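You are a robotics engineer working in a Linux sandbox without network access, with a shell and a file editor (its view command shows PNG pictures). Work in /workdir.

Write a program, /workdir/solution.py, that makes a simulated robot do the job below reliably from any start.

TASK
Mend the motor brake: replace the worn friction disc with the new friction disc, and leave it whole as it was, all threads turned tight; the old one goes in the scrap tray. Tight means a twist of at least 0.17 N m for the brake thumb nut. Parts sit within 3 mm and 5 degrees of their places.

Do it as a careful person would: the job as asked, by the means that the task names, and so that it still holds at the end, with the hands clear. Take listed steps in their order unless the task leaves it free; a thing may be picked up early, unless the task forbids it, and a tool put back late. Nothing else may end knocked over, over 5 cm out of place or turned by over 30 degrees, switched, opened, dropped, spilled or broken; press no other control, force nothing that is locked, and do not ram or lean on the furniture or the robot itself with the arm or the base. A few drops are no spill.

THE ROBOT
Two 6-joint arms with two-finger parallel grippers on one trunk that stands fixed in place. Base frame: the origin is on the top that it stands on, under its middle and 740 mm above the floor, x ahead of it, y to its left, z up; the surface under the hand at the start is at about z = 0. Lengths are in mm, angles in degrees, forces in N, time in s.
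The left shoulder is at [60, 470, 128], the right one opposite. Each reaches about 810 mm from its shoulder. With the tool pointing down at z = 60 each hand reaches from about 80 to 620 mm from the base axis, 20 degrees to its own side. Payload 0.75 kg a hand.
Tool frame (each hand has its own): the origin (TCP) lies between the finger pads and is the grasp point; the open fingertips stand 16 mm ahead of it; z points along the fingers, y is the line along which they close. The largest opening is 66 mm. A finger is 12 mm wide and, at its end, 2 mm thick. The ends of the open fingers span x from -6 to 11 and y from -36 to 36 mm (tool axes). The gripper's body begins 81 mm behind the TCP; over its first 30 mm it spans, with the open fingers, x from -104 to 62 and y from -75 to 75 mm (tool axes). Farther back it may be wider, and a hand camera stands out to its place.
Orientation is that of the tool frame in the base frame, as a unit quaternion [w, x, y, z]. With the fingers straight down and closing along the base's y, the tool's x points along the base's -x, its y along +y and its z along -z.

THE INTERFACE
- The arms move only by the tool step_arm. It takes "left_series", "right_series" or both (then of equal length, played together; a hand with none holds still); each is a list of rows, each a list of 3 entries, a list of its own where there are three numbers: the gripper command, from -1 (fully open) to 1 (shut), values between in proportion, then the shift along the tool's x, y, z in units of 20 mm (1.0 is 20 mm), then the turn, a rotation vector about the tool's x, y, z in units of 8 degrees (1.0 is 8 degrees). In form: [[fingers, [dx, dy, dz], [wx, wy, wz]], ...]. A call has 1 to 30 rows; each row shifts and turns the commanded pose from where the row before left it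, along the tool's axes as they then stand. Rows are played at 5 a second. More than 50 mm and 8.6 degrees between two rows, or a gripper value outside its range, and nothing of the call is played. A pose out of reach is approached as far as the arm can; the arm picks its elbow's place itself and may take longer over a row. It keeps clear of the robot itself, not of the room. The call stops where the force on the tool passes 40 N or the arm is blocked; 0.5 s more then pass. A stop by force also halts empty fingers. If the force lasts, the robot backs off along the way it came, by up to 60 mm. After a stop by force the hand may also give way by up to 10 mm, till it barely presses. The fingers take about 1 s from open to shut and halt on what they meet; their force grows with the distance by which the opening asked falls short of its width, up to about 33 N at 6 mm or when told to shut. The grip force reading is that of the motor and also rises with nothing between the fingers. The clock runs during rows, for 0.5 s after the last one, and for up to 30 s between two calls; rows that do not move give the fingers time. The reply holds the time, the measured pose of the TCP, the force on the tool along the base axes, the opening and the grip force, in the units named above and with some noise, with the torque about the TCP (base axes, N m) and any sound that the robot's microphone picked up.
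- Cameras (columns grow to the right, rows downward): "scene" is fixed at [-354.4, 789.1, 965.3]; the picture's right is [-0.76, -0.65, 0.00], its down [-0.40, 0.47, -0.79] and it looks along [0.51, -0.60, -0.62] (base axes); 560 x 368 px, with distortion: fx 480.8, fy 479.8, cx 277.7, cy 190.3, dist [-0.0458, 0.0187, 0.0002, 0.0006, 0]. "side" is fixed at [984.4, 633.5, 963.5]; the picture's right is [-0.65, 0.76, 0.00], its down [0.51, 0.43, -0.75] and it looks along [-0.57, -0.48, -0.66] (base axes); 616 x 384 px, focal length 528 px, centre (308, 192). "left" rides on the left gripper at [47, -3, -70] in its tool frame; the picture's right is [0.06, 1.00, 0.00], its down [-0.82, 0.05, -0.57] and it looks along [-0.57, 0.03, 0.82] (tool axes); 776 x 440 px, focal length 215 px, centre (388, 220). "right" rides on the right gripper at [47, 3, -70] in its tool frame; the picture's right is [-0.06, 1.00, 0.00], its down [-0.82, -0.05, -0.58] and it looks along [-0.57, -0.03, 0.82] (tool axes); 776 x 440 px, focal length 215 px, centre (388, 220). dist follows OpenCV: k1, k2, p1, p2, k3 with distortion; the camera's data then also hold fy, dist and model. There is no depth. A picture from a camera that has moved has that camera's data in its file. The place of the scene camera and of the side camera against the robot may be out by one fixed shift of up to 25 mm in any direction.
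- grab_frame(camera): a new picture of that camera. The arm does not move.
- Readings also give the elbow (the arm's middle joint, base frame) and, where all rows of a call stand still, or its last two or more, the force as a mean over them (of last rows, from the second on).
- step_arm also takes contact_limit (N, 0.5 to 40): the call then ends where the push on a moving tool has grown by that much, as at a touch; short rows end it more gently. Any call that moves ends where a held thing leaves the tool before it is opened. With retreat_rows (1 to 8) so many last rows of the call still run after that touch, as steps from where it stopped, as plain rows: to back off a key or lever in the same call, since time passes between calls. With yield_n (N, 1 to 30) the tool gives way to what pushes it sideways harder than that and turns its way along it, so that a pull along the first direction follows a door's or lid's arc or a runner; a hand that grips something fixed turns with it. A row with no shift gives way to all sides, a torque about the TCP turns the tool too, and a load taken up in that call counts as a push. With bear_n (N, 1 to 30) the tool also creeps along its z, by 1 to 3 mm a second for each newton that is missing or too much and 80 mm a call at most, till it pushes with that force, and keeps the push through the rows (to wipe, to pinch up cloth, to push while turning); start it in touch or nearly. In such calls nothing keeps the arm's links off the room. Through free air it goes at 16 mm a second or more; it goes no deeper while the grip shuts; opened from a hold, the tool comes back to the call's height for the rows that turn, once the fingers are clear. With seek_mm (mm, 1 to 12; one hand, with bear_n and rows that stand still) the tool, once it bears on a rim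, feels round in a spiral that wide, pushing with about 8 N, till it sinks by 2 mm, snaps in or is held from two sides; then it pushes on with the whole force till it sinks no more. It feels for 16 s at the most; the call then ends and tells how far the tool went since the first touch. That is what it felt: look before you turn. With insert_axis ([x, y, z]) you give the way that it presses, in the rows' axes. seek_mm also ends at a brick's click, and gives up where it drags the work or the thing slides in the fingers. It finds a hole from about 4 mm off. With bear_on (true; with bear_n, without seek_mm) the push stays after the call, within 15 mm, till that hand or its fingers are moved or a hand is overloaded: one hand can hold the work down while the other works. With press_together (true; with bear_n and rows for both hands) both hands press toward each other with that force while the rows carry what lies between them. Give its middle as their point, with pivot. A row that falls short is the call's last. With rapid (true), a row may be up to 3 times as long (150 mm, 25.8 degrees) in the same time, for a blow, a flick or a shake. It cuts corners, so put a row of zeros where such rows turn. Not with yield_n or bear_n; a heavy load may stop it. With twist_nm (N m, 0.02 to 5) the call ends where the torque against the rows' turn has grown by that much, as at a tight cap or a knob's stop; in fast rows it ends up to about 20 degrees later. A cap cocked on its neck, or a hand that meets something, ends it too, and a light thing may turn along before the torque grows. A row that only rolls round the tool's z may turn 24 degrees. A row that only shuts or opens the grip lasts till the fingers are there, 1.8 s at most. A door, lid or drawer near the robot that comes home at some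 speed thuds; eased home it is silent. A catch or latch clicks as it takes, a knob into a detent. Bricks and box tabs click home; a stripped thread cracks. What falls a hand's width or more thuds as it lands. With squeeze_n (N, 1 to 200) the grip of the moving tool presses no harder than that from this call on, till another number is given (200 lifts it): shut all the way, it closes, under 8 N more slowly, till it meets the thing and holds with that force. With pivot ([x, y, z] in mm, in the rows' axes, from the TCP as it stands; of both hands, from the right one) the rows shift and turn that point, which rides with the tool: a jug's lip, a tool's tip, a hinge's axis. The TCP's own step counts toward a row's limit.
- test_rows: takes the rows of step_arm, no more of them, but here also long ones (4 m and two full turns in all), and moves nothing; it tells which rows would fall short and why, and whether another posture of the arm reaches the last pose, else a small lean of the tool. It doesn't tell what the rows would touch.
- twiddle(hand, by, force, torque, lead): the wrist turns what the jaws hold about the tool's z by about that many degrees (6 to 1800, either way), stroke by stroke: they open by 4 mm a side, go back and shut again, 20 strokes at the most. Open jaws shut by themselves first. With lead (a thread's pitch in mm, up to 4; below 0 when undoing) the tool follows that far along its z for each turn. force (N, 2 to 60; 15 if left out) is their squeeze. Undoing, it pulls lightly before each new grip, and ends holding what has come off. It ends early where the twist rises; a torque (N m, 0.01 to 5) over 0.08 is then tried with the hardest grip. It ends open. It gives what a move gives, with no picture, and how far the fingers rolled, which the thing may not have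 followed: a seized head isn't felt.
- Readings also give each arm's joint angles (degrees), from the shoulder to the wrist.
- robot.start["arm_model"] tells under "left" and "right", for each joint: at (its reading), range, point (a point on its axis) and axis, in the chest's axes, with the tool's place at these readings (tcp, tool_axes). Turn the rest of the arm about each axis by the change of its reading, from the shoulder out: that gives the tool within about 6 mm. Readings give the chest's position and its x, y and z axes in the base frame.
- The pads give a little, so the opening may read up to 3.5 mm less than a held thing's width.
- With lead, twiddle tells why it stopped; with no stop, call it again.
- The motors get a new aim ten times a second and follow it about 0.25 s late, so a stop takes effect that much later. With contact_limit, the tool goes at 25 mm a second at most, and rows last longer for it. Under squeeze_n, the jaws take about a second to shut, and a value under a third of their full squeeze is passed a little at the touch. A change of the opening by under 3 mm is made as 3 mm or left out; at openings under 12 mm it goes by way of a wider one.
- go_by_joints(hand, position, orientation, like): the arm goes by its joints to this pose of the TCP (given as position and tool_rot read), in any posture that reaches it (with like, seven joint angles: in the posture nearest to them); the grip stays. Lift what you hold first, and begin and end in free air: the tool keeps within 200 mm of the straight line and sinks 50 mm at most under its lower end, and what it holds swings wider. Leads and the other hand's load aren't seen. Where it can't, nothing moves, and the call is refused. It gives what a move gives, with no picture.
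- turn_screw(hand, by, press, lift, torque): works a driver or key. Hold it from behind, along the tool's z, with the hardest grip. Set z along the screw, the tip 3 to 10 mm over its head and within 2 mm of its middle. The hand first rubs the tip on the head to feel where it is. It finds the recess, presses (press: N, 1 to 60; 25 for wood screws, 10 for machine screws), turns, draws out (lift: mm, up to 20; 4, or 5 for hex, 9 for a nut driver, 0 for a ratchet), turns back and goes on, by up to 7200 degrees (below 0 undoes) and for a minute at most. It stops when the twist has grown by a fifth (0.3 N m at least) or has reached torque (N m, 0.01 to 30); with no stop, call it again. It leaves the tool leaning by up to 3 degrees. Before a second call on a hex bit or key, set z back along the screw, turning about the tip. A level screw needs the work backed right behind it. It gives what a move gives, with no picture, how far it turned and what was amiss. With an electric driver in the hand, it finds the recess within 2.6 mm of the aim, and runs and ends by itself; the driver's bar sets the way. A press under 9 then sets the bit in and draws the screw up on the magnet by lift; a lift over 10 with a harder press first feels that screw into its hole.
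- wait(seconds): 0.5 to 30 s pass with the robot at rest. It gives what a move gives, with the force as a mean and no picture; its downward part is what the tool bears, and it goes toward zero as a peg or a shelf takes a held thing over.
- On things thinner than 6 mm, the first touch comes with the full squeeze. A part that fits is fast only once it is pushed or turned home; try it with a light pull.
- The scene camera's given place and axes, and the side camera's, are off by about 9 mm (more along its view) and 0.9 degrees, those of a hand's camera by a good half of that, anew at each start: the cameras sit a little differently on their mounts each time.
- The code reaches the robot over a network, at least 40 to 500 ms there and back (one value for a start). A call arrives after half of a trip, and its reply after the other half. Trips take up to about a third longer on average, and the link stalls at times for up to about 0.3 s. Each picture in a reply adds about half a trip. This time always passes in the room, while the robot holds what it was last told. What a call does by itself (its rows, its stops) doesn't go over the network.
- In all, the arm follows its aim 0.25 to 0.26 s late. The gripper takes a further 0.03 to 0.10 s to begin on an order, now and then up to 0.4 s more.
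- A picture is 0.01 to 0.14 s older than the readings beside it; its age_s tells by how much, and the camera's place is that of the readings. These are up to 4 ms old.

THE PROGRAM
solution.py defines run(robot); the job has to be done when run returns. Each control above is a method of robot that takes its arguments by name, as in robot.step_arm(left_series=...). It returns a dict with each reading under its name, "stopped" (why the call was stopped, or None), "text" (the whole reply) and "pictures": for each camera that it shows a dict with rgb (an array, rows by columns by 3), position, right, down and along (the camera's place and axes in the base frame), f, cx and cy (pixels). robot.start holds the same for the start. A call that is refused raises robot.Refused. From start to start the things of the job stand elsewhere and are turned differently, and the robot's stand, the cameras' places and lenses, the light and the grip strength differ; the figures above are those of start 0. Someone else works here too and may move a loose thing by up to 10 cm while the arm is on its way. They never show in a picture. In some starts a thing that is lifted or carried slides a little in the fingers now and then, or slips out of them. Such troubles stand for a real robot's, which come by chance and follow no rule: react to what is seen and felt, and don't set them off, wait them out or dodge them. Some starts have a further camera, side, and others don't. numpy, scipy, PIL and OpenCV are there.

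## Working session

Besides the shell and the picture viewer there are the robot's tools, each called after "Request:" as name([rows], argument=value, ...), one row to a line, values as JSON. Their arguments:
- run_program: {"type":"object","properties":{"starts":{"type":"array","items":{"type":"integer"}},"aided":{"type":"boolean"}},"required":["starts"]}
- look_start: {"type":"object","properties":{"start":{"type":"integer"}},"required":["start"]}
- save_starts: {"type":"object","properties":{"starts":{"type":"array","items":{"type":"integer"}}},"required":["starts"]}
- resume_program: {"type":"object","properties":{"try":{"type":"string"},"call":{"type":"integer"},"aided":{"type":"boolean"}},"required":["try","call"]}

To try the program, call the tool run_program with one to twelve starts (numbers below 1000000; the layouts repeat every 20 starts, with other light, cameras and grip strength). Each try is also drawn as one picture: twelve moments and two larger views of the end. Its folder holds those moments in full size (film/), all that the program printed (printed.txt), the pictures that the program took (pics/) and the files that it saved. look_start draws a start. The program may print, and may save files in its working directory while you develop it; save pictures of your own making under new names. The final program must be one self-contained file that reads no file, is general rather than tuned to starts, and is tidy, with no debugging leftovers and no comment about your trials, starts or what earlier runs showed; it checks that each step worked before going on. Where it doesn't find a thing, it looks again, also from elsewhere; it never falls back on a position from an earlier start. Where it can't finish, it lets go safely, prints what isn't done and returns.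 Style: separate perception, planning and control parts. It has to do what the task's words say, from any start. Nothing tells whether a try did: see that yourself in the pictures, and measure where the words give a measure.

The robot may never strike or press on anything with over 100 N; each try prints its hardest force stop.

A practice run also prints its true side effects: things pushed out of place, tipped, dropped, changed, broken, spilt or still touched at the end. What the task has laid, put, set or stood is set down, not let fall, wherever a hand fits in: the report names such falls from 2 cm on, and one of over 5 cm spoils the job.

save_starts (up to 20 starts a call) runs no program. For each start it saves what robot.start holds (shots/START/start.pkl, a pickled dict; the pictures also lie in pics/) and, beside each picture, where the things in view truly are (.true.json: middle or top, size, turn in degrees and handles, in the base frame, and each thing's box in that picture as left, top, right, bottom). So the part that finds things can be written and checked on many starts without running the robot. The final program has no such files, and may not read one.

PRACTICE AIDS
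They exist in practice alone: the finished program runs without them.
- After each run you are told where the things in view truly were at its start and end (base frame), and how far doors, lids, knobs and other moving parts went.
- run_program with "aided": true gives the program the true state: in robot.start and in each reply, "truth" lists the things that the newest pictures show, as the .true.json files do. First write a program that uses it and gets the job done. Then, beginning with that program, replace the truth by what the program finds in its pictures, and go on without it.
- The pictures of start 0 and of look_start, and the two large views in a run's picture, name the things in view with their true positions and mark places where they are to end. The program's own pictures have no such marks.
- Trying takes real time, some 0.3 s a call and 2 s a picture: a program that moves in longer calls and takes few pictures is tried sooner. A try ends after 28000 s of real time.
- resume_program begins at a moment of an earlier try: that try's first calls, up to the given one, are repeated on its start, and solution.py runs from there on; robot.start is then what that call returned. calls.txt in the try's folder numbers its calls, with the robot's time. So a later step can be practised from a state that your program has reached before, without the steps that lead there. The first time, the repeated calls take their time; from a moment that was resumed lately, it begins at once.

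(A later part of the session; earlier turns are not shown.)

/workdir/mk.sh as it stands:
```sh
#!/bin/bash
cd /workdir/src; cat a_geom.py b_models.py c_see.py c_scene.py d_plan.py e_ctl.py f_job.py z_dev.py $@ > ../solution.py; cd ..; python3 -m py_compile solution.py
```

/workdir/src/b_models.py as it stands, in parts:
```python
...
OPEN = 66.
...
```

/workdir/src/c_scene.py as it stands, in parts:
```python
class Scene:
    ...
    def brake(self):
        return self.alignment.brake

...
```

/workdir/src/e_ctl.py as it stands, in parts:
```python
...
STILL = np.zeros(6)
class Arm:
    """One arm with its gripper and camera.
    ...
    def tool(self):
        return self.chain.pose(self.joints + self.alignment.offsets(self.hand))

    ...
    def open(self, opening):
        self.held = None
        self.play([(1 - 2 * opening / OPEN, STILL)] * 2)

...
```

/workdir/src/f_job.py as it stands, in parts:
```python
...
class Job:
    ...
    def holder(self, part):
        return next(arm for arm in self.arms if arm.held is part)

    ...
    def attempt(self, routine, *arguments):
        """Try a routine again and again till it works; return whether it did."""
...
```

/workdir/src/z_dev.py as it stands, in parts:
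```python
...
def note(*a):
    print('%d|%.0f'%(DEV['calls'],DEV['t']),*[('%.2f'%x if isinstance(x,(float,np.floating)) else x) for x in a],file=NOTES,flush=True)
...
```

```bash
cd /workdir; grep -v "  match\|look\|stroke" runs/016_start21/notes.txt | cut -c1-150 | head -90
```

```text
509|1098 pic 0 left [225.52 320.06 299.51]
510|1098 pic 1 right [ 225.3  -320.69  302.38]
511|1098 pic 2 left [225.55 320.02 299.54]
511|1098 match left thumb nut 1.00 0 [219.07 325.14   0.17   0.     0.     1.91]
513|1104 pic 3 left [219.7  325.01  95.02]
513|1104 match left thumb nut 0.94 180 [219.35 321.58   1.84   0.     0.     1.97]
513|1104 TROUBLE the left thumb nut lies another way up than it seemed
513|1104 MARK trouble cpu 3
522|1119 pic 4 left [225.73 320.55 299.25]
524|1123 pic 5 left [219.61 320.87 112.23]
524|1123 match left thumb nut 0.93 180 [219.72 321.58  -0.29   0.     0.     2.  ]
526|1126 pic 6 left [220.19 321.22  41.59]
526|1126 match left thumb nut 0.92 180 [219.79 320.84   0.66   0.     0.     2.1 ]
528|1131 settle [ 0.55  1.17 -0.04  0.1  -0.09  0.02]
529|1133 settle [-0.26 -0.24 -0.51  0.04 -0.15  0.02]
530|1135 grip left thumb nut 22.60
534|1147 put [ 0.69 -1.45  1.15 -0.45 -0.24  0.16] [-3.2  9.2  5.1]
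535|1149 put [ 0.8  -1.86  1.13 -0.45 -0.25 -0.17] [-5.2 11.7 13. ]
539|1157 settle [-0.59  0.12  0.53 -0.19  0.02 -0.11]
540|1158 grip left thumb nut 22.60
543|1167 put [ 0.06 -0.59  3.13 -0.5  -0.03 -0.04] [-3.8  6.8 13.5]
544|1168 put [ 0.16 -1.16  3.15 -0.57 -0.12 -0.  ] [-4.5  5.9 11.6]
548|1178 settle [ 0.55 -0.26  0.35  0.12 -0.13  0.01]
549|1179 grip left thumb nut 22.60
552|1188 put [ 0.36 -0.64  2.72 -0.33 -0.16  0.31] [3.6 1.5 8.4]
553|1189 put [ 1.03 -2.09  2.32 -0.56 -0.13  0.33] [-6.9  8.4 14.8]
554|1191 put [ 1.02 -2.26  2.45 -0.76 -0.32  0.01] [-0.2  0.7 13.9]
560|1203 pic 7 left [195.41 151.3   71.07]
560|1203 match left thumb nut 0.87 0 [202.61 154.02   0.96   0.     0.   -81.9 ]
562|1209 pic 8 left [202.39 153.28 111.81]
562|1209 match left thumb nut 1.00 0 [203.1  154.93   2.16   0.     0.   -81.9 ]
564|1212 pic 9 left [203.24 154.25  44.58]
564|1212 match left thumb nut 1.00 0 [202.43 154.69   3.34   0.     0.   -81.9 ]
566|1217 settle [ 0.11  0.26  0.11  0.01 -0.13  0.1 ]
567|1219 grip left thumb nut 22.30
570|1225 pic 10 left [297.81  34.99 177.48]
570|1225 held left thumb nut 0.90 [ 0.34  0.09  0.16 -0.2  -0.14  0.  ]
572|1228 pic 11 left [298.05  34.68 146.37]
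572|1228 held left thumb nut 1.00 [-0.09  0.01  0.43 -0.08  0.32 -0.  ]
573|1230 align 12.00 [-0.11  0.47 -2.46  0.6   0.3  -0.05] [  5.6 -10.5   3.6]
574|1233 press 0.00 9.00 [-0.39  0.61 13.47 -0.04 -0.07  0.03] [0.1 1.  7.7]
575|1234 press 0.00 9.00 [0.1  1.42 8.16 0.69 0.22 0.11] [-3.7  7.6  3.9]
576|1236 seated [0.09 1.41 8.27 0.65 0.27 0.13] [-3.6  5.  11. ]
581|1243 pic 12 left [298.07  35.7  156.14]
581|1243 on brake left thumb nut 5.50 0.97 1.00 [-0.15  0.62  7.37 -0.42 -0.08  0.  ]
581|1243 on brake left thumb nut 9.50 0.97 1.00 [-0.17  0.75  7.73 -0.45 -0.08  0.  ]
581|1243 on brake left thumb nut 13.50 0.97 1.00 [-0.18  0.87  8.05 -0.47 -0.08  0.  ]
581|1243 check left thumb nut 7.37
583|1245 pic 13 left [299.26  34.63 170.43]
585|1248 pic 14 left [297.14  33.95 152.84]
587|1253 settle [-0.22 -0.74 -0.2   0.3   0.32 -0.19]
588|1255 settle [ 0.2   0.16 -0.58  0.01 -0.05  0.24]
597|1281 settle [ 0.17  0.38 -0.87  0.16  0.02  0.02]
606|1307 settle [ 0.2  -0.12 -0.19  0.18  0.17 -0.03]
615|1332 settle [0.26 0.1  0.72 0.37 0.29 0.09]
624|1358 settle [ 0.73  0.47 -0.3   0.61  0.17  0.15]
625|1359 settle [-0.33 -0.1  -1.61  0.08  0.03 -0.23]
626|1361 settle [ 0.35 -0.3   0.8   0.04 -0.    0.04]
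635|1388 settle [ 0.17  0.39 -0.48  0.16  0.14  0.  ]
643|1400 twists [ 0.   -0.07 -0.03 -0.03  0.03 -0.04 -0.06  0.01] 0.06 22.60
646|1407 settle [ 0.54  0.3  -0.    0.13 -0.1  -0.01]
647|1409 settle [ 0.34  0.5  -0.4   0.18 -0.07 -0.01]
648|1410 settle [-1.02 -0.34 -0.35 -0.05  0.28  0.05]
649|1412 settle [ 0.56 -0.02 -0.22  0.09 -0.14 -0.02]
658|1439 settle [-0.94 -0.22 -0.95  0.    0.28  0.05]
659|1440 settle [ 0.34  0.5  -0.85  0.19 -0.08 -0.01]
660|1442 settle [-0.94 -0.62 -0.42 -0.02  0.26 -0.07]
661|1444 settle [ 0.44  0.66  0.05  0.24 -0.07 -0.02]
662|1446 settle [-0.74 -0.13 -0.24  0.05  0.3  -0.11]
670|1458 twists [0.   0.19 0.14 0.21 0.28 0.22 0.14 0.29] 0.07 22.60
673|1464 settle [ 1.87  0.12  0.04  0.06 -0.38  0.13]
674|1466 settle [ 0.59  0.05 -0.28 -0.04  0.01 -0.01]
675|1467 settle [-0.13  0.17 -0.57  0.11 -0.01 -0.09]
681|1477 twists [0.   0.22 0.22 0.12 0.27 0.25] 0.07 22.60
685|1483 tight 0.26
686|1483 pic 15 left [299.03  31.78 149.68]
686|1483 on brake left thumb nut 0 1.00 1.00 [ 0.04  0.35  1.45 -0.32  0.02 -0.  ]
686|1483 on brake left thumb nut 4 1.00 1.00 [ 0.02  0.5   1.88 -0.32  0.03 -0.  ]
686|1483 on brake left thumb nut 8 0.97 1.00 [ 0.02  0.61  2.2  -0.32  0.03 -0.  ]
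686|1483 check left thumb nut 1.45
686|1483 MARK refit left thumb nut cpu 8
```

```bash
cd /workdir; cat > src/x_drop.py <<'E'

import random
TRIES=4
INJ=dict(part=None,left=0,done=set(),phase=0,p=1.)
_grip=Job.grip
def _g(s,arm,part):
    _grip(s,arm,part);key=(part.name,s.scene.worn.place=='tray')
    INJ['part']=None
    if key not in INJ['done'] and not part.tipped:INJ['part'],INJ['left'],INJ['key']=part,(random.uniform(15,300) if random.random()<INJ['p'] else 1e9),key
Job.grip=_g
_follow=Arm.follow;_go=Arm.go;_play=Arm.play
def _g2(s,*a,**k):
    INJ['go']=True
    try:_go(s,*a,**k)
    finally:INJ['go']=False
Arm.go=_g2
def _p(s,steps,**k):
    if INJ.get('go') and s.held is not None and s.held is INJ['part']:
        for i,(f,st) in enumerate(steps):
            INJ['left']-=norm(st[:3])
            if INJ['left']<0:
                INJ['done'].add(INJ['key']);INJ['part']=None;f=max(-1,1-2*(s.held.width+5)/OPEN);name=s.held.name
                steps=steps[:i]+[(f,t) for _,t in (steps[i:i+2]+[(0,STILL)])[:2]]+[(f,STILL)]+[(1.,STILL)]*6
                try:_play(s,steps)
                finally:note('INJECTED',name,s.tool[:3,3]-s.alignment.brake[:3,3])
                return
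    _play(s,steps,**k)
Arm.play=_p
def MAIN(robot):
    random.seed(int(robot.start['left_position'][0]*1000+robot.start['right_position'][1]*77)+SEED)
    j=Job(robot)
    if not j.attempt(j.survey):return
    ok=True
    for w,r,p in j.steps():
        if not ok and r==j.refit and p is not j.scene.new:break
        if not j.attempt(r,p):
            ok=False;note('GONE',p.name);print('GONE',p.name);j.attempt(j.recover)
            if p.place=='hand':j.holder(p).open(OPEN)
            p.place='gone'
    j.attempt(j.stand_clear)
SEED=1
E
./mk.sh x_drop.py
```

```text
(no output)
```

Request:
run_program(starts=[50,52,47,42,59,40], aided=true)

```text
start 50: the program ran to its end; ended at 1114 s after 622 calls; force stops 2, the hardest at 66 N; side effects: bk fan on the floor; picture: runs/017_start50/film.png
truly, at the start (base frame, mm): new friction disc middle [292.0, 145.0, 17.0], turned -78.0 degrees; brake armature middle [295.0, -50.0, 71.0], turned -90.0 degrees; brake magnet middle [295.0, -50.0, 89.0], turned -90.0 degrees; brake thumb nut middle [295.0, -9.0, 109.0], turned -90.0 degrees; brake thumb nut middle [295.0, -91.0, 109.0], turned -90.0 degrees; white brake fan middle [295.0, -50.0, 138.0], turned -90.0 degrees; worn friction disc middle [295.0, -50.0, 63.0], turned -90.0 degrees; scrap top [295.0, -300.0, 5.0], turned -90.0 degrees; scrap tray middle [295.0, -300.0, 18.0], turned -90.0 degrees; brake leaflet middle [493.0, 121.0, 133.0], turned -89.0 degrees
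truly, at the end (base frame, mm): new friction disc middle [295.0, -50.0, 63.0], turned 91.0 degrees; brake armature middle [78.0, -152.0, 4.0], turned 92.0 degrees; brake magnet middle [165.0, -238.0, 13.0], turned -112.0 degrees; brake thumb nut middle [27.0, -55.0, 12.0], turned -78.0 degrees; brake thumb nut middle [130.0, -144.0, 7.0], turned 114.0 degrees; white brake fan middle [-54.0, 543.0, -724.0], turned 73.0 degrees; worn friction disc middle [304.0, -306.0, 10.0], turned -145.0 degrees; scrap top [297.0, -302.0, 5.0], turned -90.0 degrees; scrap tray middle [297.0, -302.0, 18.0], turned -90.0 degrees; brake leaflet middle [493.0, 121.0, 133.0], turned -89.0 degrees
Trouble: the fan has left the fingers.
Trouble: the fan was not found.
Trouble: the fan was not found.
Trouble: the fan was not found.
GONE fan
Trouble: the right arm was stopped: stopped in row 17 (right hand): the force on the tool passed its limit at 40 N (the readings are from after the stop); the commanded pose is now the measured one.
Trouble: the left thumb nut has left the fingers.
Trouble: the left thumb nut lies another way up than it seemed.
Trouble: the left thumb nut lies another way up than it seemed.
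GONE left thumb nut
Trouble: the right thumb nut has left the fingers.
Trouble: the right thumb nut did not come to stand upright.
Trouble: the magnet has left the fingers.
Trouble: the armature has left the fingers.
Trouble: no arm reaches the armature.
Trouble: no arm reaches the armature.
Trouble: no arm reaches the armature.
GONE armature
Trouble: the worn disc has left the fingers.
Trouble: the new disc has left the fingers.

start 52: the program ran to its end; ended at 1169 s after 600 calls; force stops 0; side effects: none; picture: runs/017_start52/film.png
truly, at the start (base frame, mm): new friction disc middle [241.0, 245.0, 17.0], turned -71.0 degrees; brake armature middle [245.0, 50.0, 71.0], turned -90.0 degrees; brake magnet middle [245.0, 50.0, 89.0], turned -90.0 degrees; brake thumb nut middle [245.0, 91.0, 109.0], turned -90.0 degrees; brake thumb nut middle [245.0, 9.0, 109.0], turned -90.0 degrees; white brake fan middle [245.0, 50.0, 138.0], turned -90.0 degrees; worn friction disc middle [245.0, 50.0, 63.0], turned -90.0 degrees; scrap top [245.0, -200.0, 5.0], turned -90.0 degrees; scrap tray middle [245.0, -200.0, 18.0], turned -90.0 degrees; brake leaflet middle [432.0, 350.0, 133.0], turned -85.0 degrees
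truly, at the end (base frame, mm): new friction disc middle [245.0, 50.0, 63.0], turned -90.0 degrees; brake armature middle [281.0, 424.0, 4.0], turned 104.0 degrees; brake magnet middle [383.0, 200.0, 29.0], turned -46.0 degrees; brake thumb nut middle [73.0, 242.0, 7.0], turned -159.0 degrees; brake thumb nut middle [109.0, 167.0, 7.0], turned -81.0 degrees; white brake fan middle [416.0, -57.0, 16.0], turned 142.0 degrees; worn friction disc middle [248.0, -198.0, 10.0], turned -131.0 degrees; scrap top [243.0, -196.0, 5.0], turned -90.0 degrees; scrap tray middle [243.0, -196.0, 18.0], turned -90.0 degrees; brake leaflet middle [475.0, 356.0, 133.0], turned -75.0 degrees
Trouble: the fan has left the fingers.
Trouble: the left thumb nut has left the fingers.
Trouble: the left thumb nut lies another way up than it seemed.
Trouble: the right thumb nut has left the fingers.
Trouble: the magnet has left the fingers.
Trouble: the magnet has left the fingers.
Trouble: the magnet was not found.
Trouble: the magnet was not found.
GONE magnet
Trouble: the armature has left the fingers.
Trouble: the armature has left the fingers.
Trouble: the worn disc has left the fingers.
Trouble: the new disc is not where it was.
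Trouble: the new disc has left the fingers.

start 47: the program ran to its end; ended at 1059 s after 597 calls; force stops 3, the hardest at 53 N; side effects: bk disc on the floor; bk worn was dropped, not set down; picture: runs/017_start47/film.png
truly, at the start (base frame, mm): new friction disc middle [202.0, 303.0, 17.0], turned -76.0 degrees; brake armature middle [195.0, 100.0, 71.0], turned -90.0 degrees; brake magnet middle [195.0, 100.0, 89.0], turned -90.0 degrees; brake thumb nut middle [195.0, 141.0, 109.0], turned -90.0 degrees; brake thumb nut middle [195.0, 59.0, 109.0], turned -90.0 degrees; white brake fan middle [195.0, 100.0, 138.0], turned -90.0 degrees; scrap top [195.0, -150.0, 5.0], turned -90.0 degrees; brake leaflet middle [428.0, 245.0, 133.0], turned -106.0 degrees; hex nut middle [515.0, -503.0, 11.0], turned -80.0 degrees; slot nut middle [515.0, -378.0, 15.0], turned -80.0 degrees; slot nut middle [535.0, -424.0, 15.0], turned -53.0 degrees; hex nut middle [535.0, -549.0, 11.0], turned -53.0 degrees; parts bin middle [565.0, -525.0, 40.0], turned -90.0 degrees; parts bin middle [565.0, -400.0, 40.0], turned -90.0 degrees; hex nut middle [575.0, -513.0, 11.0], turned -68.0 degrees; slot nut middle [575.0, -388.0, 15.0], turned -68.0 degrees
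truly, at the end (base frame, mm): new friction disc middle [-2833.0, 2908.0, -714.0], turned -46.0 degrees; brake armature middle [338.0, 387.0, 4.0], turned -77.0 degrees; brake magnet middle [339.0, 273.0, 13.0], turned 148.0 degrees; brake thumb nut middle [251.0, 254.0, 7.0], turned -167.0 degrees; brake thumb nut middle [59.0, 228.0, 7.0], turned -120.0 degrees; white brake fan middle [261.0, 493.0, 16.0], turned 74.0 degrees; worn friction disc middle [75.0, 317.0, 26.0], turned 107.0 degrees; scrap top [195.0, -150.0, 5.0], turned -90.0 degrees; scrap tray middle [195.0, -150.0, 18.0], turned -90.0 degrees; brake leaflet middle [542.0, 257.0, 133.0], turned -81.0 degrees; slot nut middle [515.0, -378.0, 15.0], turned -80.0 degrees; slot nut middle [535.0, -424.0, 15.0], turned -53.0 degrees
Trouble: the fan has left the fingers.
Trouble: the left thumb nut has left the fingers.
Trouble: the left thumb nut is not where it was.
Trouble: the left thumb nut lies another way up than it seemed.
Trouble: the left thumb nut lies another way up than it seemed.
GONE left thumb nut
Trouble: the right thumb nut has left the fingers.
Trouble: the right thumb nut lies another way up than it seemed.
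Trouble: the right thumb nut lies another way up than it seemed.
Trouble: the left arm was stopped: stopped in row 4 (left hand): the force on the tool passed its limit at 40 N (the readings are from after the stop); the commanded pose is now the measured one.
GONE right thumb nut
Trouble: the magnet has left the fingers.
Trouble: the armature has left the fingers.
Trouble: the left arm was stopped: stopped in row 3 (left hand): the force on the tool passed its limit at 48 N (the readings are from after the stop); the commanded pose is now the measured one.
Trouble: the left arm was stopped: stopped in row 4 (left hand): the force on the tool passed its limit at 53 N (the readings are from after the stop); the commanded pose is now the measured one.
Trouble: the worn disc has left the fingers.
Trouble: the fingers missed the worn disc.
Trouble: the fingers missed the worn disc.
Trouble: the fingers missed the worn disc.
GONE worn disc
Trouble: the new disc has left the fingers.
Trouble: the new disc is not where it was.
Trouble: the new disc is not where it was.
Trouble: the new disc is not where it was.
GONE new disc

start 42: the program ran to its end; ended at 1059 s after 523 calls; force stops 0; side effects: bk worn was dropped, not set down; picture: runs/017_start42/film.png
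truly, at the start (base frame, mm): new friction disc middle [245.0, 200.0, 17.0], turned -76.0 degrees; brake armature middle [245.0, 0.0, 71.0], turned -90.0 degrees; brake magnet middle [245.0, 0.0, 89.0], turned -90.0 degrees; brake thumb nut middle [245.0, 41.0, 109.0], turned -90.0 degrees; brake thumb nut middle [245.0, -41.0, 109.0], turned -90.0 degrees; white brake fan middle [245.0, 0.0, 138.0], turned -90.0 degrees; worn friction disc middle [245.0, 0.0, 63.0], turned -90.0 degrees; scrap top [245.0, -250.0, 5.0], turned -90.0 degrees; scrap tray middle [245.0, -250.0, 18.0], turned -90.0 degrees; brake leaflet middle [503.0, 243.0, 133.0], turned -105.0 degrees
truly, at the end (base frame, mm): new friction disc middle [245.0, 0.0, 63.0], turned -150.0 degrees; brake armature middle [276.0, -421.0, 4.0], turned -168.0 degrees; brake magnet middle [400.0, -282.0, 13.0], turned -151.0 degrees; brake thumb nut middle [269.0, 148.0, 12.0], turned -110.0 degrees; brake thumb nut middle [136.0, -152.0, 7.0], turned 75.0 degrees; white brake fan middle [450.0, -158.0, 16.0], turned -135.0 degrees; worn friction disc middle [352.0, -42.0, 5.0], turned -130.0 degrees; scrap top [245.0, -250.0, 5.0], turned -90.0 degrees; scrap tray middle [245.0, -250.0, 18.0], turned -90.0 degrees; brake leaflet middle [503.0, 243.0, 133.0], turned -105.0 degrees
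Trouble: the fan has left the fingers.
Trouble: the left thumb nut has left the fingers.
Trouble: the left thumb nut lies another way up than it seemed.
Trouble: the left thumb nut lies another way up than it seemed.
Trouble: the left thumb nut lies another way up than it seemed.
GONE left thumb nut
Trouble: the right thumb nut has left the fingers.
Trouble: the right thumb nut lies another way up than it seemed.
Trouble: the magnet has left the fingers.
Trouble: the armature has left the fingers.
Trouble: the worn disc has left the fingers.
Trouble: the worn disc is not where it was.
Trouble: the worn disc is not where it was.
Trouble: the worn disc is not where it was.
GONE worn disc
Trouble: the new disc has left the fingers.

start 59: the program ran to its end; ended at 549 s after 376 calls; force stops 0; side effects: none; picture: runs/017_start59/film.png
truly, at the start (base frame, mm): new friction disc middle [195.0, 200.0, 17.0], turned -76.0 degrees; brake armature middle [195.0, 0.0, 71.0], turned -90.0 degrees; brake magnet middle [195.0, 0.0, 89.0], turned -90.0 degrees; brake thumb nut middle [195.0, 41.0, 109.0], turned -90.0 degrees; brake thumb nut middle [195.0, -41.0, 109.0], turned -90.0 degrees; white brake fan middle [195.0, 0.0, 138.0], turned -90.0 degrees; worn friction disc middle [195.0, 0.0, 63.0], turned -90.0 degrees; scrap top [195.0, -250.0, 5.0], turned -90.0 degrees; brake leaflet middle [516.0, 126.0, 133.0], turned -102.0 degrees; scrap tray middle [195.0, -250.0, 18.0], turned -90.0 degrees
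truly, at the end (base frame, mm): new friction disc middle [150.0, 132.0, 5.0], turned -146.0 degrees; brake armature middle [195.0, 0.0, 71.0], turned -90.0 degrees; brake magnet middle [195.0, 0.0, 89.0], turned -90.0 degrees; brake thumb nut middle [195.0, -41.0, 109.0], turned -90.0 degrees; white brake fan middle [195.0, 0.0, 139.0], turned -60.0 degrees; worn friction disc middle [195.0, 0.0, 63.0], turned -90.0 degrees; scrap top [195.0, -250.0, 5.0], turned -90.0 degrees; scrap tray middle [195.0, -250.0, 18.0], turned -90.0 degrees; brake leaflet middle [516.0, 126.0, 133.0], turned -102.0 degrees; slot nut middle [515.0, -478.0, 15.0], turned -80.0 degrees
Trouble: the fan has left the fingers.
Trouble: the brake was not recognised.
Trouble: the brake was not recognised.
Trouble: the brake was not recognised.
GONE fan
Trouble: the brake was not recognised.
Trouble: the brake was not recognised.
Trouble: the brake was not recognised.
Trouble: the brake was not recognised.
GONE left thumb nut
Trouble: the brake was not recognised.
Trouble: the brake was not recognised.
Trouble: the brake was not recognised.
Trouble: the brake was not recognised.
GONE right thumb nut
Trouble: the brake was not recognised.
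Trouble: the brake was not recognised.
Trouble: the brake was not recognised.
Trouble: the brake was not recognised.
GONE magnet
Trouble: the brake was not recognised.
Trouble: the brake was not recognised.
Trouble: the brake was not recognised.
Trouble: the brake was not recognised.
GONE armature
Trouble: the brake was not recognised.
Trouble: the brake was not recognised.
Trouble: the brake was not recognised.
Trouble: the brake was not recognised.
GONE worn disc
Trouble: the new disc has left the fingers.
Trouble: the fingers missed the new disc.
Trouble: the fingers missed the new disc.
Trouble: the fingers missed the new disc.
GONE new disc

start 40: the program ran to its end; ended at 955 s after 511 calls; force stops 0; side effects: none; picture: runs/017_start40/film.png
truly, at the start (base frame, mm): new friction disc middle [295.0, 200.0, 17.0], turned -76.0 degrees; brake armature middle [295.0, 0.0, 71.0], turned -90.0 degrees; brake magnet middle [295.0, 0.0, 89.0], turned -90.0 degrees; brake thumb nut middle [295.0, 41.0, 109.0], turned -90.0 degrees; brake thumb nut middle [295.0, -41.0, 109.0], turned -90.0 degrees; white brake fan middle [295.0, 0.0, 138.0], turned -90.0 degrees; worn friction disc middle [295.0, 0.0, 63.0], turned -90.0 degrees; scrap top [295.0, -250.0, 5.0], turned -90.0 degrees; scrap tray middle [295.0, -250.0, 18.0], turned -90.0 degrees; brake leaflet middle [513.0, 271.0, 133.0], turned -85.0 degrees
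truly, at the end (base frame, mm): 
Trouble: the fan has left the fingers.
Trouble: the left thumb nut has left the fingers.
Trouble: the right thumb nut has left the fingers.
Trouble: the fingers missed the right thumb nut.
Trouble: the fingers missed the right thumb nut.
Trouble: the fingers missed the right thumb nut.
GONE right thumb nut
Trouble: the magnet has left the fingers.
Trouble: the armature has left the fingers.
Trouble: the worn disc has left the fingers.
Trouble: the new disc has left the fingers.
```

```bash
cd /workdir; for s in 50 52 47; do echo == $s; grep "INJECTED\|TROUBLE\|GONE\|| *match\|[0-9] match\|MARK [^t]" runs/017_start$s/notes.txt | grep -v "   match\|0.00 0 False" | cut -c1-130 | sed 's/thumb nut/nut/; s/  */ /g' ; done | head -190
```

```text
== 50
22|34 match new disc 0.95 0 [298.19 141.62 8.86 0. 0. 58.55]
22|34 MARK survey cpu 6
34|55 INJECTED fan [ 55.26 -64.87 188.79]
34|55 TROUBLE the fan has left the fingers
42|65 match fan 0.33 0 [243.7 -77.56 0.96 0. 0. 0. ]
42|65 match fan 0.31 0 [462.56 323.77 -0.16 0. 0. 0.01]
42|65 match fan 0.36 0 [ 414.01 -274.56 1.24 0. 0. 0. ]
45|68 match fan 0.21 0 [ 27.23 -14.89 3.14 0. 0. -0.01]
45|68 match fan 0.33 0 [ 111.44 -223.43 4.16 0. 0. -0. ]
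48|73 match fan 0.25 0 [268.38 139.25 2.47 0. 0. 0. ]
51|78 match fan 0.33 0 [488.88 339.53 1.63 0. 0. 0. ]
51|78 match fan 0.36 0 [ 236.51 -121.33 0.57 0. 0. 4.02]
54|83 match fan 0.23 0 [315.23 158.3 3.57 0. 0. -0. ]
54|83 match fan 0.37 0 [479.39 364.33 1.8 0. 0. -0. ]
54|83 match fan 0.23 0 [314.98 136.9 3.49 0. 0. 0. ]
57|88 match fan 0.42 0 [247.68 -78.9 2.47 0. 0. -0. ]
57|88 match fan 0.34 0 [440.75 328.75 3.55 0. 0. -0. ]
57|88 match fan 0.35 0 [ 299.37 -282.69 0.84 0. 0. 4.19]
57|88 match fan 0.19 0 [246.93 -12.03 0.91 0. 0. 0. ]
57|88 match fan 0.28 0 [208.44 -84.32 2.77 0. 0. 0. ]
60|92 match fan 0.43 0 [462.37 -99.82 1.83 0. 0. -0. ]
60|92 match fan 0.21 0 [267.57 135.77 0.86 0. 0. 1.23]
60|92 TROUBLE the fan was not found
69|102 match fan 0.17 0 [ 27.23 -15.1 3.08 0. 0. -0.01]
69|102 match fan 0.34 0 [ 114.39 -213.28 -0.36 0. 0. -2.73]
72|107 match fan 0.29 0 [276.56 139.33 3.43 0. 0. 0. ]
72|107 match fan 0.24 0 [418.73 300.44 0. 0. 0. 6.55]
72|107 match fan 0.15 0 [413.29 87.27 -1.97 0. 0. -0.12]
75|112 match fan 0.43 0 [ 238.52 -121.16 0.88 0. 0. -1.73]
75|112 match fan 0.12 0 [248.16 0.28 2.15 0. 0. -0. ]
78|117 match fan 0.18 0 [315.61 158.66 3.81 0. 0. -0. ]
81|122 match fan 0.38 0 [247.58 -79.22 2.2 0. 0. -0. ]
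81|122 match fan 0.40 0 [444.72 333.7 1.66 0. 0. 0.27]
81|122 match fan 0.35 0 [ 295.86 -282.45 0.36 0. 0. -3.66]
81|122 match fan 0.22 0 [246.34 -12.53 1.3 0. 0. 0. ]
84|126 match fan 0.41 0 [ 487.76 -125.87 -0.98 0. 0. 2.27]
84|126 match fan 0.22 0 [315.07 156.47 0.69 0. 0. 0. ]
86|128 match fan 0.37 0 [453.46 319.43 0.67 0. 0. -5.72]
86|128 match fan 0.38 0 [ 351.67 -218.17 0.31 0. 0. -4.92]
87|128 match fan 0.23 0 [260.44 161.33 3.27 0. 0. -0. ]
87|128 TROUBLE the fan was not found
95|138 match fan 0.36 0 [490.18 338.85 0.13 0. 0. 0.04]
95|138 match fan 0.48 0 [ 237.01 -125.54 0.67 0. 0. 3.17]
98|143 match fan 0.20 0 [315.6 159.13 2.93 0. 0. -0. ]
98|143 match fan 0.34 0 [478.77 364.86 1.85 0. 0. 0. ]
98|143 match fan 0.13 0 [314.87 127.13 4.42 0. 0. -0. ]
101|147 match fan 0.26 0 [247.97 -79.25 1.94 0. 0. 0. ]
101|147 match fan 0.19 0 [441.6 370.17 1.93 0. 0. -0. ]
101|147 match fan 0.42 0 [ 300.14 -328.91 3.74 0. 0. 0. ]
101|147 match fan 0.17 0 [243.8 -13.06 2.54 0. 0. -0. ]
104|152 match fan 0.37 0 [ 489.37 -127.54 -2.13 0. 0. 0.02]
104|152 match fan 0.25 0 [259.06 158.05 1.34 0. 0. 0.24]
104|152 match fan 0.24 0 [321.8 135.3 0.51 0. 0. 0. ]
106|154 match fan 0.28 0 [242.94 -77.34 1.99 0. 0. 0. ]
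106|154 match fan 0.28 0 [459.86 324.46 -0.13 0. 0. -0.01]
106|154 match fan 0.44 0 [ 417.73 -277.95 1.32 0. 0. 0. ]
106|154 match fan 0.12 0 [246.04 -11.4 2.53 0. 0. -0. ]
107|154 match fan 0.25 0 [294.73 157.28 1.05 0. 0. -0.12]
109|157 match fan 0.16 0 [24.61 11.99 2.05 0. 0. 0. ]
109|157 match fan 0.28 0 [ 114.09 -212.33 2.52 0. 0. 0. ]
112|162 match fan 0.30 0 [276.37 140.23 3.73 0. 0. 0.01]
112|162 match fan 0.19 0 [411.54 91.07 -0.86 0. 0. -1.47]
112|162 TROUBLE the fan was not found
112|162 GONE fan
118|168 MARK recover cpu 14
121|175 TROUBLE the right arm was stopped: stopped in row 17 (right hand): the force on the tool passed its limit at 40 N (the rea
214|370 INJECTED left nut [ -71.04 -107.11 175.86]
214|370 TROUBLE the left nut has left the fingers
222|380 match left nut 0.66 -90 [ 23.77 -51.08 2.82 0. 0. 29.24]
225|387 match left nut 0.87 -90 [ 26.1 -54.89 1.86 0. 0. 104.1 ]
227|392 match left nut 0.79 90 [ 24.51 -56.55 -2.29 0. 0. 102.89]
227|392 TROUBLE the left nut lies another way up than it seemed
243|424 match left nut 0.64 -90 [ 28.06 -54.02 0.64 0. 0. 12.27]
243|424 TROUBLE the left nut lies another way up than it seemed
243|424 GONE left nut
250|433 MARK recover cpu 19
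352|657 INJECTED right nut [-112.15 -75.44 180.08]
352|657 TROUBLE the right nut has left the fingers
363|671 match right nut 0.82 -90 [ 22.89 -59.72 2.85 0. 0. -14.81]
363|671 match right nut 0.88 180 [ 70.74 -64.2 0.33 0. 0. -0.05]
367|681 match right nut 0.86 180 [ 66.68 -61.69 -2.01 0. 0. -0.06]
369|684 match right nut 0.86 180 [ 67.24 -60.53 -0.55 0. 0. -0.07]
415|770 TROUBLE the right nut did not come to stand upright
424|783 match right nut 0.80 180 [ 23.61 -56.11 2.17 0. 0. -0.02]
424|783 match right nut 1.00 0 [ 40.12 -115.39 3.23 0. 0. 0. ]
427|791 match right nut 0.92 0 [ 37.81 -113.35 -0.07 0. 0. -0.11]
429|793 match right nut 0.95 0 [ 38.36 -112.83 0.02 0. 0. -0.12]
442|816 match right nut 1.00 0 [ 127.77 -147.66 1.48 0. 0. -30.36]
442|816 MARK set_aside right nut cpu 29
454|841 INJECTED magnet [ -0.04 1.1 163.86]
454|841 TROUBLE the magnet has left the fingers
488|895 match magnet 0.99 0 [ 163.13 -240.61 -0.27 0. 0. -23.48]
488|895 MARK set_aside magnet cpu 31
501|922 INJECTED armature [-102.65 -62.6 174.27]
501|922 TROUBLE the armature has left the fingers
509|933 match armature 0.40 0 [245.42 -88.69 1.36 0. 0. 10.18]
509|933 match armature 0.66 0 [311.72 121.9 2.74 0. 0. 50.15]
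509|933 match armature 1.00 0 [391.87 1.26 6.95 -1.33 57.35 -3.04]
509|933 match armature 0.54 0 [ 320.39 -111.46 1.47 0. 0. 53.56]
509|933 match armature 0.51 0 [384.87 -97.95 5.34 0. 0. 149.9 ]
509|933 match armature 0.45 0 [247.11 -20.55 2. 0. 0. 27.44]
509|933 TROUBLE no arm reaches the armature
515|941 TROUBLE no arm reaches the armature
521|947 TROUBLE no arm reaches the armature
521|947 GONE armature
527|953 MARK recover cpu 34
539|975 INJECTED worn disc [ -0.14 2.28 147.83]
539|975 TROUBLE the worn disc has left the fingers
574|1030 match worn disc 0.91 0 [ 301.15 -308.93 4.67 0. 0. -55.85]
574|1030 MARK scrap worn disc cpu 36
577|1037 match new disc 0.86 0 [296.36 142.22 12.25 0. 0. 71.43]
579|1040 match new disc 0.89 0 [297.24 142.36 11.99 0. 0. 71.53]
584|1051 INJECTED new disc [ 0.58 194.05 156.62]
584|1051 TROUBLE the new disc has left the fingers
593|1062 match new disc 0.91 0 [286.49 86.24 1.02 0. 0. -3.96]
595|1066 match new disc 0.82 0 [288.1 86.42 0.82 0. 0. -52.99]
597|1071 match new disc 0.85 0 [287.09 86. 2.42 3.79 2.38 -54.6 ]
621|1108 MARK refit new disc cpu 38
622|1114 MARK stand_clear cpu 38
== 52
13|27 match new disc 0.98 0 [232.78 244.56 8.04 0. 0. 20.02]
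13|27 MARK survey cpu 5
32|61 INJECTED fan [ 5.81 147.14 186.07]
32|61 TROUBLE the fan has left the fingers
40|73 match fan 0.27 0 [256.29 263.55 1.29 0. 0. -0.08]
40|73 match fan 0.47 0 [528.11 131.49 1.63 0. 0. 0.02]
40|73 match fan 0.96 0 [251.52 402.26 1.15 0. 0. -0. ]
40|73 match fan 0.32 0 [513.72 104.25 2. 0. 0. 0. ]
49|86 match fan 0.83 0 [252.98 399.74 2.01 0. 0. -0.8 ]
51|89 match fan 0.78 0 [254.14 398.99 1.49 0. 0. -1.17]
68|122 match fan 0.86 0 [408.79 -57.78 -0.97 0. 0. -81.16]
68|122 MARK set_aside fan cpu 8
150|313 INJECTED left nut [-34.11 91.63 176.18]
150|313 TROUBLE the left nut has left the fingers
160|327 match left nut 0.75 90 [265.81 148.69 0.33 0. 0. -13.63]
163|334 match left nut 0.79 -90 [263.55 143.82 -3.16 0. 0. -11. ]
163|334 TROUBLE the left nut lies another way up than it seemed
174|355 match left nut 0.85 -90 [263.62 143.61 -3.46 0. 0. -8.67]
176|358 match left nut 0.81 -90 [263.99 142.06 -2.87 0. 0. -8.41]
208|421 match left nut 1.00 0 [ 67.76 178.1 4. 0. 0. 60.78]
212|430 match left nut 1.00 0 [ 68.68 178.23 1.97 0. 0. 60.79]
214|433 match left nut 0.92 0 [ 68.11 178.37 3.8 0. 0. 60.78]
228|459 match left nut 0.89 0 [ 68.84 236.25 0.41 0. 0. 61.41]
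228|459 MARK set_aside left nut cpu 15
311|653 INJECTED right nut [-53.98 67.11 175.2 ]
311|653 TROUBLE the right nut has left the fingers
322|668 match right nut 1.00 0 [ 85.7 228.19 1.65 0. 0. -0. ]
326|675 match right nut 0.97 0 [ 84.25 225.23 5.61 0. 0. -0. ]
328|678 match right nut 0.95 0 [ 83.93 224.41 4.26 0. 0. -0. ]
341|704 match right nut 0.87 0 [ 99.78 163.2 -0.58 0. 0. -73.75]
341|704 MARK set_aside right nut cpu 19
351|726 TROUBLE the magnet has left the fingers
374|766 INJECTED magnet [ 4.39 126.64 187.41]
374|766 TROUBLE the magnet has left the fingers
385|783 match magnet 0.31 0 [388.36 253.29 4.07 0. 0. 104.99]
391|793 match magnet 0.34 0 [377.06 234.42 1.35 0. 0. 12.26]
391|793 match magnet 0.25 0 [371.89 243.25 1.54 0. 0. 13.5 ]
397|804 match magnet 0.26 0 [374.06 217.42 4.51 0. 0. 127.16]
397|804 match magnet 0.30 0 [386.95 179.95 5.44 0. 0. 12.38]
400|806 match magnet 0.33 0 [369.79 216.16 -0.15 0. 0. 21.05]
400|806 match magnet 0.30 0 [380.52 185.87 3.06 0. 0. 174.55]
400|806 match magnet 0.26 0 [374.53 163.09 3.49 0. 0. 165.47]
400|806 match magnet 0.32 0 [372.15 178.02 4.65 0. 0. 167.13]
400|806 TROUBLE the magnet was not found
411|822 match magnet 0.31 0 [377.1 235.55 1.77 0. 0. 12.07]
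411|822 match magnet 0.24 0 [372.27 242.01 3.6 0. 0. 143.87]
417|832 match magnet 0.27 0 [386.74 178.27 5.73 0. 0. 13.67]
417|832 match magnet 0.25 0 [373.64 214.77 4.31 0. 0. 23.88]
417|832 match magnet 0.35 0 [382.1 213.69 2.84 0. 0. 30.31]
420|835 match magnet 0.32 0 [371.9 211.45 0.53 0. 0. 23.1 ]
420|835 match magnet 0.33 0 [375.69 174.89 1.64 0. 0. 4.24]
420|835 match magnet 0.32 0 [373.27 165.6 6.04 0. 0. 3.94]
420|835 match magnet 0.32 0 [385.46 208.7 0.76 0. 0. 48.17]
420|835 match magnet 0.33 0 [369.13 215.31 1.44 0. 0. 1. ]
422|840 match magnet 0.55 0 [389. 209.1 0.03 0. 0. 10.2 ]
425|845 TROUBLE the magnet was not found
425|845 GONE magnet
431|852 MARK recover cpu 28
446|882 INJECTED armature [ 9.89 190.67 174.8 ]
446|882 TROUBLE the armature has left the fingers
454|893 match armature 0.27 0 [255.48 109.41 2.47 0. 0. 94.8 ]
454|893 match armature 0.91 0 [241.18 205.12 4.89 15.34 0.14 16.67]
454|893 match armature 0.23 0 [191.07 112.77 4.64 0. 0. 145.26]
454|893 match armature 0.56 0 [538.67 149.87 2.27 0. 0. 38.23]
454|893 match armature 0.28 0 [ 437.34 -289.43 -0.07 0. 0. 142.98]
454|893 match armature 0.49 0 [228.06 268.61 4.63 0. 0. 63.45]
457|900 match armature 0.88 0 [238.89 205.38 11.24 15. -0.15 16.87]
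459|903 match armature 0.85 0 [239.19 205.19 13.29 16.21 -2.3 16.36]
466|916 TROUBLE the armature has left the fingers
```

```bash
cd /workdir; cat > ev.sh <<'E'
#!/bin/bash
# ev.sh RUN_startS : compact event list
grep "INJECTED\|TROUBLE\|GONE\|[0-9] match\|MARK [^t]\|TEXT.*thud" runs/$1/notes.txt | awk '{ if ($2=="match"){q=0;for(i=3;i<=NF;i++) if($i ~ /^[01]\.[0-9][0-9]$/){q=$i;break}; if(q<0.56) next}; print}' | sed 's/thumb nut/nut/; s/  */ /g; s/(the readings.*//; s/ cpu.*//' | cut -c1-120
E
chmod +x ev.sh; for s in 47 42; do echo == $s; ./ev.sh 017_start$s; done; echo == 59; ./ev.sh 017_start59 | grep -v "not recog\|MARK rec" | head -30;  echo == 40; ./ev.sh 017_start40 | grep -v "MARK rec" | grep -A3 "INJ"
```

```text
== 47
13|25 match new disc 0.99 0 [204.71 297.18 7.08 0. 0. 12.48]
13|25 MARK survey
30|55 TEXT heard: thud
30|55 INJECTED fan [ 50.33 264.85 187.24]
30|55 TROUBLE the fan has left the fingers
38|63 match fan 0.85 0 [271.74 362.4 2.55 0. 0. -0.01]
41|70 match fan 0.76 0 [272.61 361.34 3.82 0. 0. 0.01]
43|72 match fan 0.85 0 [272.97 361.46 3.11 0. 0. -0.14]
58|99 match fan 0.85 0 [266.9 487.34 1.49 0. 0. 106.77]
58|99 MARK set_aside fan
142|279 TEXT heard: thud
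142|279 INJECTED left nut [ 25.49 161.64 176.87]
142|279 TROUBLE the left nut has left the fingers
150|289 match left nut 0.79 -90 [230.71 219.69 0.45 0. 0. -89.76]
150|289 match left nut 0.88 -90 [226.06 324.09 1.75 0. 0. -31.11]
153|296 TROUBLE the left nut is not where it was
162|311 match left nut 0.74 90 [230.56 219.93 -0.65 0. 0. -89.57]
162|311 match left nut 0.93 -90 [235.23 305.93 0.67 0. 0. -74.84]
166|320 match left nut 0.66 90 [240.83 307.77 -1.48 0. 0. -60.64]
166|320 TROUBLE the left nut lies another way up than it seemed
179|345 match left nut 0.69 -90 [222.66 322.82 -3.28 0. 0. -0.96]
179|345 TROUBLE the left nut lies another way up than it seemed
179|345 GONE left nut
186|354 MARK recover
269|538 TEXT heard: thud
269|538 INJECTED right nut [-129.13 133.63 108.28]
269|538 TROUBLE the right nut has left the fingers
278|552 match right nut 0.76 -90 [231.39 219.35 1.23 0. 0. -89.94]
278|552 match right nut 0.72 -90 [224.94 323.83 1.96 0. 0. 0.73]
281|556 match right nut 0.68 90 [231.46 218.81 0.39 0. 0. -89.71]
281|556 TROUBLE the right nut lies another way up than it seemed
292|571 match right nut 0.82 -90 [234.26 218.44 -3.82 0. 0. -88.26]
292|571 TROUBLE the right nut lies another way up than it seemed
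303|586 match right nut 0.69 -90 [236.3 218.18 -4.07 0. 0. -87.24]
305|588 match right nut 0.66 -90 [235.39 218.34 -0.52 0. 0. -86.6 ]
308|594 TROUBLE the left arm was stopped: stopped in row 4 (left hand): the force on the tool passed its limit at 40 N 
308|594 GONE right nut
315|604 MARK recover
339|642 INJECTED magnet [ 28.8 -30.15 202.68]
339|642 TROUBLE the magnet has left the fingers
353|665 match magnet 0.94 0 [429.17 113.17 1.47 0. 0. 7.38]
357|672 match magnet 0.97 0 [429.9 111.42 0.67 0. 0. 6.65]
359|674 match magnet 0.96 0 [430.01 111.58 0.88 0. 0. 6.64]
373|699 match magnet 0.97 0 [319.42 259.74 0.75 0. 0. 51.15]
373|699 MARK set_aside magnet
386|723 INJECTED armature [ 50.47 95.89 173.95]
386|723 TROUBLE the armature has left the fingers
394|734 match armature 0.97 0 [283.06 233.95 0.01 0. 0. 64.04]
397|740 match armature 0.72 0 [283.95 233.15 -1.9 0. 0. 64.31]
399|742 match armature 0.74 0 [283.96 233.46 -0.36 0. 0. 64.4 ]
401|745 TROUBLE the left arm was stopped: stopped in row 3 (left hand): the force on the tool passed its limit at 48 N 
412|761 match armature 0.72 0 [283.44 233.72 -1.08 0. 0. 64.27]
414|763 match armature 0.78 0 [283.86 233.6 -0.54 0. 0. 64.44]
416|766 TROUBLE the left arm was stopped: stopped in row 4 (left hand): the force on the tool passed its limit at 53 N 
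427|781 match armature 0.70 0 [283.59 233.33 -0.57 0. 0. 64.41]
429|784 match armature 0.78 0 [283.81 233.48 -0.48 0. 0. 64.44]
446|812 match armature 0.86 0 [342.75 378.93 0.09 0. 0. 11.96]
446|812 MARK set_aside armature
461|842 INJECTED worn disc [ -2.49 -63.94 175.82]
461|842 TROUBLE the worn disc has left the fingers
473|863 match worn disc 1.00 0 [345.62 260.33 0.95 0. 0. -0.03]
475|868 match worn disc 0.87 0 [345.58 267.33 7.63 0. 0. -31.05]
477|872 match worn disc 0.87 0 [346.65 263.26 13.44 0. 0. -31.23]
482|880 TROUBLE the fingers missed the worn disc
495|900 match worn disc 0.86 0 [346.17 263.17 6.02 0. 0. -31.22]
497|902 match worn disc 0.86 0 [346.57 263.4 13.68 0. 0. -32.73]
501|908 TROUBLE the fingers missed the worn disc
514|928 match worn disc 0.87 0 [346.41 263.24 8.12 0. 0. -52.61]
516|931 match worn disc 0.86 0 [346.41 260.81 13.67 0. 0. -53.72]
522|940 TROUBLE the fingers missed the worn disc
522|940 GONE worn disc
529|950 MARK recover
531|954 match new disc 0.84 0 [217.73 300.01 10.89 -3.78 14.62 14.24]
533|958 match new disc 0.88 0 [217.86 299.96 10.78 -3.71 14.73 13.75]
538|970 TEXT heard: thud, thud, thud
538|970 INJECTED new disc [ 11.73 58.72 174.03]
538|970 TROUBLE the new disc has left the fingers
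548|984 match new disc 0.56 0 [377.45 251.9 -12.91 -10.45 49.87 1.08]
551|986 match new disc 1.00 0 [349.48 263.22 3.26 0. 0. 48. ]
553|990 TROUBLE the new disc is not where it was
562|1002 match new disc 0.87 0 [350.6 268.66 3.73 0. 0. 48. ]
562|1002 match new disc 0.90 0 [387.29 259.15 -18.32 22.15 44.85 22.73]
564|1006 TROUBLE the new disc is not where it was
587|1036 match new disc 1.00 0 [349.37 263.53 3.27 0. 0. 12. ]
589|1043 TROUBLE the new disc is not where it was
589|1043 GONE new disc
596|1053 MARK recover
597|1059 MARK stand_clear
== 42
13|28 match new disc 0.97 0 [244.47 199.28 8.55 0. 0. 14.12]
13|28 MARK survey
25|52 TEXT heard: thud
25|52 INJECTED fan [ 132.16 -169.72 186.42]
25|52 TROUBLE the fan has left the fingers
33|63 match fan 0.80 0 [ 336.24 -139.9 -0.59 0. 0. -8.19]
36|68 match fan 0.87 0 [ 335.23 -133.85 -2.29 0. 0. -8.19]
38|70 match fan 0.83 0 [ 335.19 -133.5 -1.93 0. 0. -8.2 ]
53|98 match fan 0.82 0 [ 441.31 -158.09 -2.48 0. 0. -18.97]
53|98 MARK set_aside fan
134|289 TEXT heard: thud
134|289 INJECTED left nut [-47.59 202.1 175.05]
134|289 TROUBLE the left nut has left the fingers
142|301 match left nut 0.70 90 [260.51 147.47 1.93 0. 0. 74.59]
145|305 match left nut 0.73 -90 [261.01 143.43 -0.87 0. 0. 74.25]
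145|305 TROUBLE the left nut lies another way up than it seemed
156|322 match left nut 0.63 0 [261.59 145.64 -9.88 7.43 8.86 70.71]
156|322 TROUBLE the left nut lies another way up than it seemed
167|341 match left nut 0.67 90 [261.27 140. -13.61 0. 0. 70.74]
167|341 TROUBLE the left nut lies another way up than it seemed
167|341 GONE left nut
174|352 MARK recover
255|542 TEXT heard: thud
255|542 INJECTED right nut [ 91.71 -185.79 175.98]
255|542 TROUBLE the right nut has left the fingers
263|553 match right nut 0.87 90 [ 330.31 -168.49 2.89 0. 0. 44.42]
266|560 match right nut 0.93 180 [ 334.71 -159.27 -0.06 0. 0. 44.45]
266|560 TROUBLE the right nut lies another way up than it seemed
277|581 match right nut 0.97 180 [ 334.06 -159.3 -1.78 0. 0. 44.45]
279|584 match right nut 0.89 180 [ 333.57 -158.44 -0.59 0. 0. 44.42]
312|654 match right nut 0.97 0 [ 386.64 -251.19 -3.26 0. 0. 89.38]
316|665 match right nut 1.00 0 [ 386.73 -252.3 -3.38 0. 0. 89.38]
318|668 match right nut 0.95 0 [ 385.65 -251.43 -1.07 0. 0. 89.38]
331|694 match right nut 0.95 0 [ 130.44 -157.09 -1.48 0. 0. 133.57]
331|694 MARK set_aside right nut
341|719 INJECTED magnet [ 0.74 1.46 196.44]
341|719 TROUBLE the magnet has left the fingers
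372|772 match magnet 1.00 0 [ 394.55 -282.3 -3.93 0. 0. -60.73]
372|772 MARK set_aside magnet
383|796 INJECTED armature [ -0.27 2.19 132.12]
383|796 TROUBLE the armature has left the fingers
416|853 match armature 0.82 0 [ 271.29 -423.67 -6.03 0. 0. -77.82]
416|853 MARK set_aside armature
427|877 TEXT heard: thud
427|877 INJECTED worn disc [ 2. -100.67 175.93]
427|877 TROUBLE the worn disc has left the fingers
436|889 match worn disc 0.96 0 [380.37 42.49 -9.8 -33.9 28.1 45.49]
436|889 match worn disc 0.95 0 [347.04 -52.18 -2.05 0. 0. 3.2 ]
436|889 match worn disc 1.00 0 [ 507.91 -497.8 11.58 20.55 43.05 47.14]
438|895 TROUBLE the worn disc is not where it was
448|910 match worn disc 0.56 0 [24.47 -2.9 1.46 0. 0. 42.71]
448|910 match worn disc 0.83 0 [192.6 -30.67 -19.65 -27.37 49.79 0.78]
450|915 TROUBLE the worn disc is not where it was
463|938 match worn disc 0.91 0 [347.74 -48.14 -1.41 0. 0. 22.39]
466|948 match worn disc 1.00 0 [342.24 -42.9 -3.81 0. 0. 20.52]
468|950 TROUBLE the worn disc is not where it was
468|950 GONE worn disc
475|962 MARK recover
479|975 match new disc 0.94 0 [239.23 194.68 11.99 0. 0. 14.02]
481|978 match new disc 0.93 0 [239.16 194.25 12.12 0. 0. 13.97]
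486|989 INJECTED new disc [ 3.72 194.7 115.48]
486|989 TROUBLE the new disc has left the fingers
495|1003 match new disc 0.99 0 [234.71 238.63 7.67 0. 0. 23.09]
497|1008 match new disc 0.99 0 [235.55 232.79 6.85 -9.71 10.44 77.83]
499|1013 match new disc 0.88 0 [234.88 231.78 7.83 -10.22 10.69 80.32]
522|1054 MARK refit new disc
523|1059 MARK stand_clear
== 59
13|26 match new disc 0.95 0 [196.89 197.04 5.31 0. 0. 12.63]
13|26 MARK survey
25|46 INJECTED fan [ 22.04 -35.04 185.99]
25|46 TROUBLE the fan has left the fingers
55|76 GONE fan
103|146 GONE left nut
151|217 GONE right nut
199|287 GONE magnet
247|357 GONE armature
293|418 GONE worn disc
302|433 match new disc 0.86 0 [198.78 198.4 10.29 0. 0. 13.78]
304|435 match new disc 0.89 0 [199.08 198.76 11.25 0. 0. 14.43]
310|448 TEXT heard: thud
310|448 INJECTED new disc [ 0.36 117.94 175.5 ]
310|448 TROUBLE the new disc has left the fingers
318|458 match new disc 0.88 0 [152.49 132.29 0.82 0. 0. 8.52]
320|463 match new disc 0.93 0 [153.27 131.29 -0.6 0. 0. -1.57]
322|465 match new disc 0.99 0 [154.01 131.26 -0.83 0. 0. 3.51]
330|479 TROUBLE the fingers missed the new disc
339|490 match new disc 0.96 0 [153.27 130.85 -2.06 0. 0. 3.32]
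341|493 match new disc 0.99 0 [153.81 131.2 -0.79 0. 0. 3.62]
349|507 TROUBLE the fingers missed the new disc
358|519 match new disc 0.99 0 [153.39 131.04 -1.43 0. 0. 3.93]
360|521 match new disc 0.99 0 [153.93 131.17 -1.24 0. 0. 3.65]
368|535 TROUBLE the fingers missed the new disc
368|535 GONE new disc
376|549 MARK stand_clear
== 40
25|47 INJECTED fan [ 154.28 -145.72 165.59]
25|47 TROUBLE the fan has left the fingers
34|58 match fan 0.91 0 [ 466.33 -126.4 1.04 0. 0. 0.53]
37|62 match fan 0.89 0 [ 469.56 -127.68 2.03 0. 0. 0.52]
--
131|266 INJECTED left nut [-111.21 145.9 91.49]
131|266 TROUBLE the left nut has left the fingers
140|279 match left nut 0.83 180 [212.11 120.79 -0.33 0. 0. -0.05]
143|284 match left nut 0.84 180 [212.84 118.77 1.05 0. 0. -0.01]
--
276|561 INJECTED right nut [ 0.56 -39.49 176.58]
276|561 TROUBLE the right nut has left the fingers
295|591 TROUBLE the fingers missed the right nut
316|624 TROUBLE the fingers missed the right nut
--
356|690 INJECTED magnet [-123.04 -142.27 189.62]
356|690 TROUBLE the magnet has left the fingers
364|700 match magnet 0.90 0 [ 156.22 -119.61 -3.04 0. 0. 10.05]
367|707 match magnet 0.94 0 [ 158.45 -123.87 -2.91 0. 0. 9.66]
--
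395|757 INJECTED armature [ 86.23 -62.4 177.31]
395|757 TROUBLE the armature has left the fingers
404|767 match armature 0.67 0 [ 403.06 -118.74 1.86 0. 0. 22.3 ]
407|777 match armature 0.85 0 [ 406.63 -124.14 0.57 0. 0. 21.69]
--
433|824 INJECTED worn disc [ 3.48 -212.38 174.64]
433|824 TROUBLE the worn disc has left the fingers
442|834 match worn disc 0.96 0 [ 301.7 -116.21 -2.04 0. 0. 34.96]
444|838 match worn disc 0.91 0 [ 304.15 -119.6 0.22 0. 0. 32.08]
--
473|890 INJECTED new disc [ 2.11 198.7 176.8 ]
473|890 TROUBLE the new disc has left the fingers
481|901 match new disc 0.87 0 [274.72 209.45 7.61 0. 0. 10.53]
483|906 match new disc 0.89 0 [276.87 207. 10.43 1.59 -13.73 -42.54]
```

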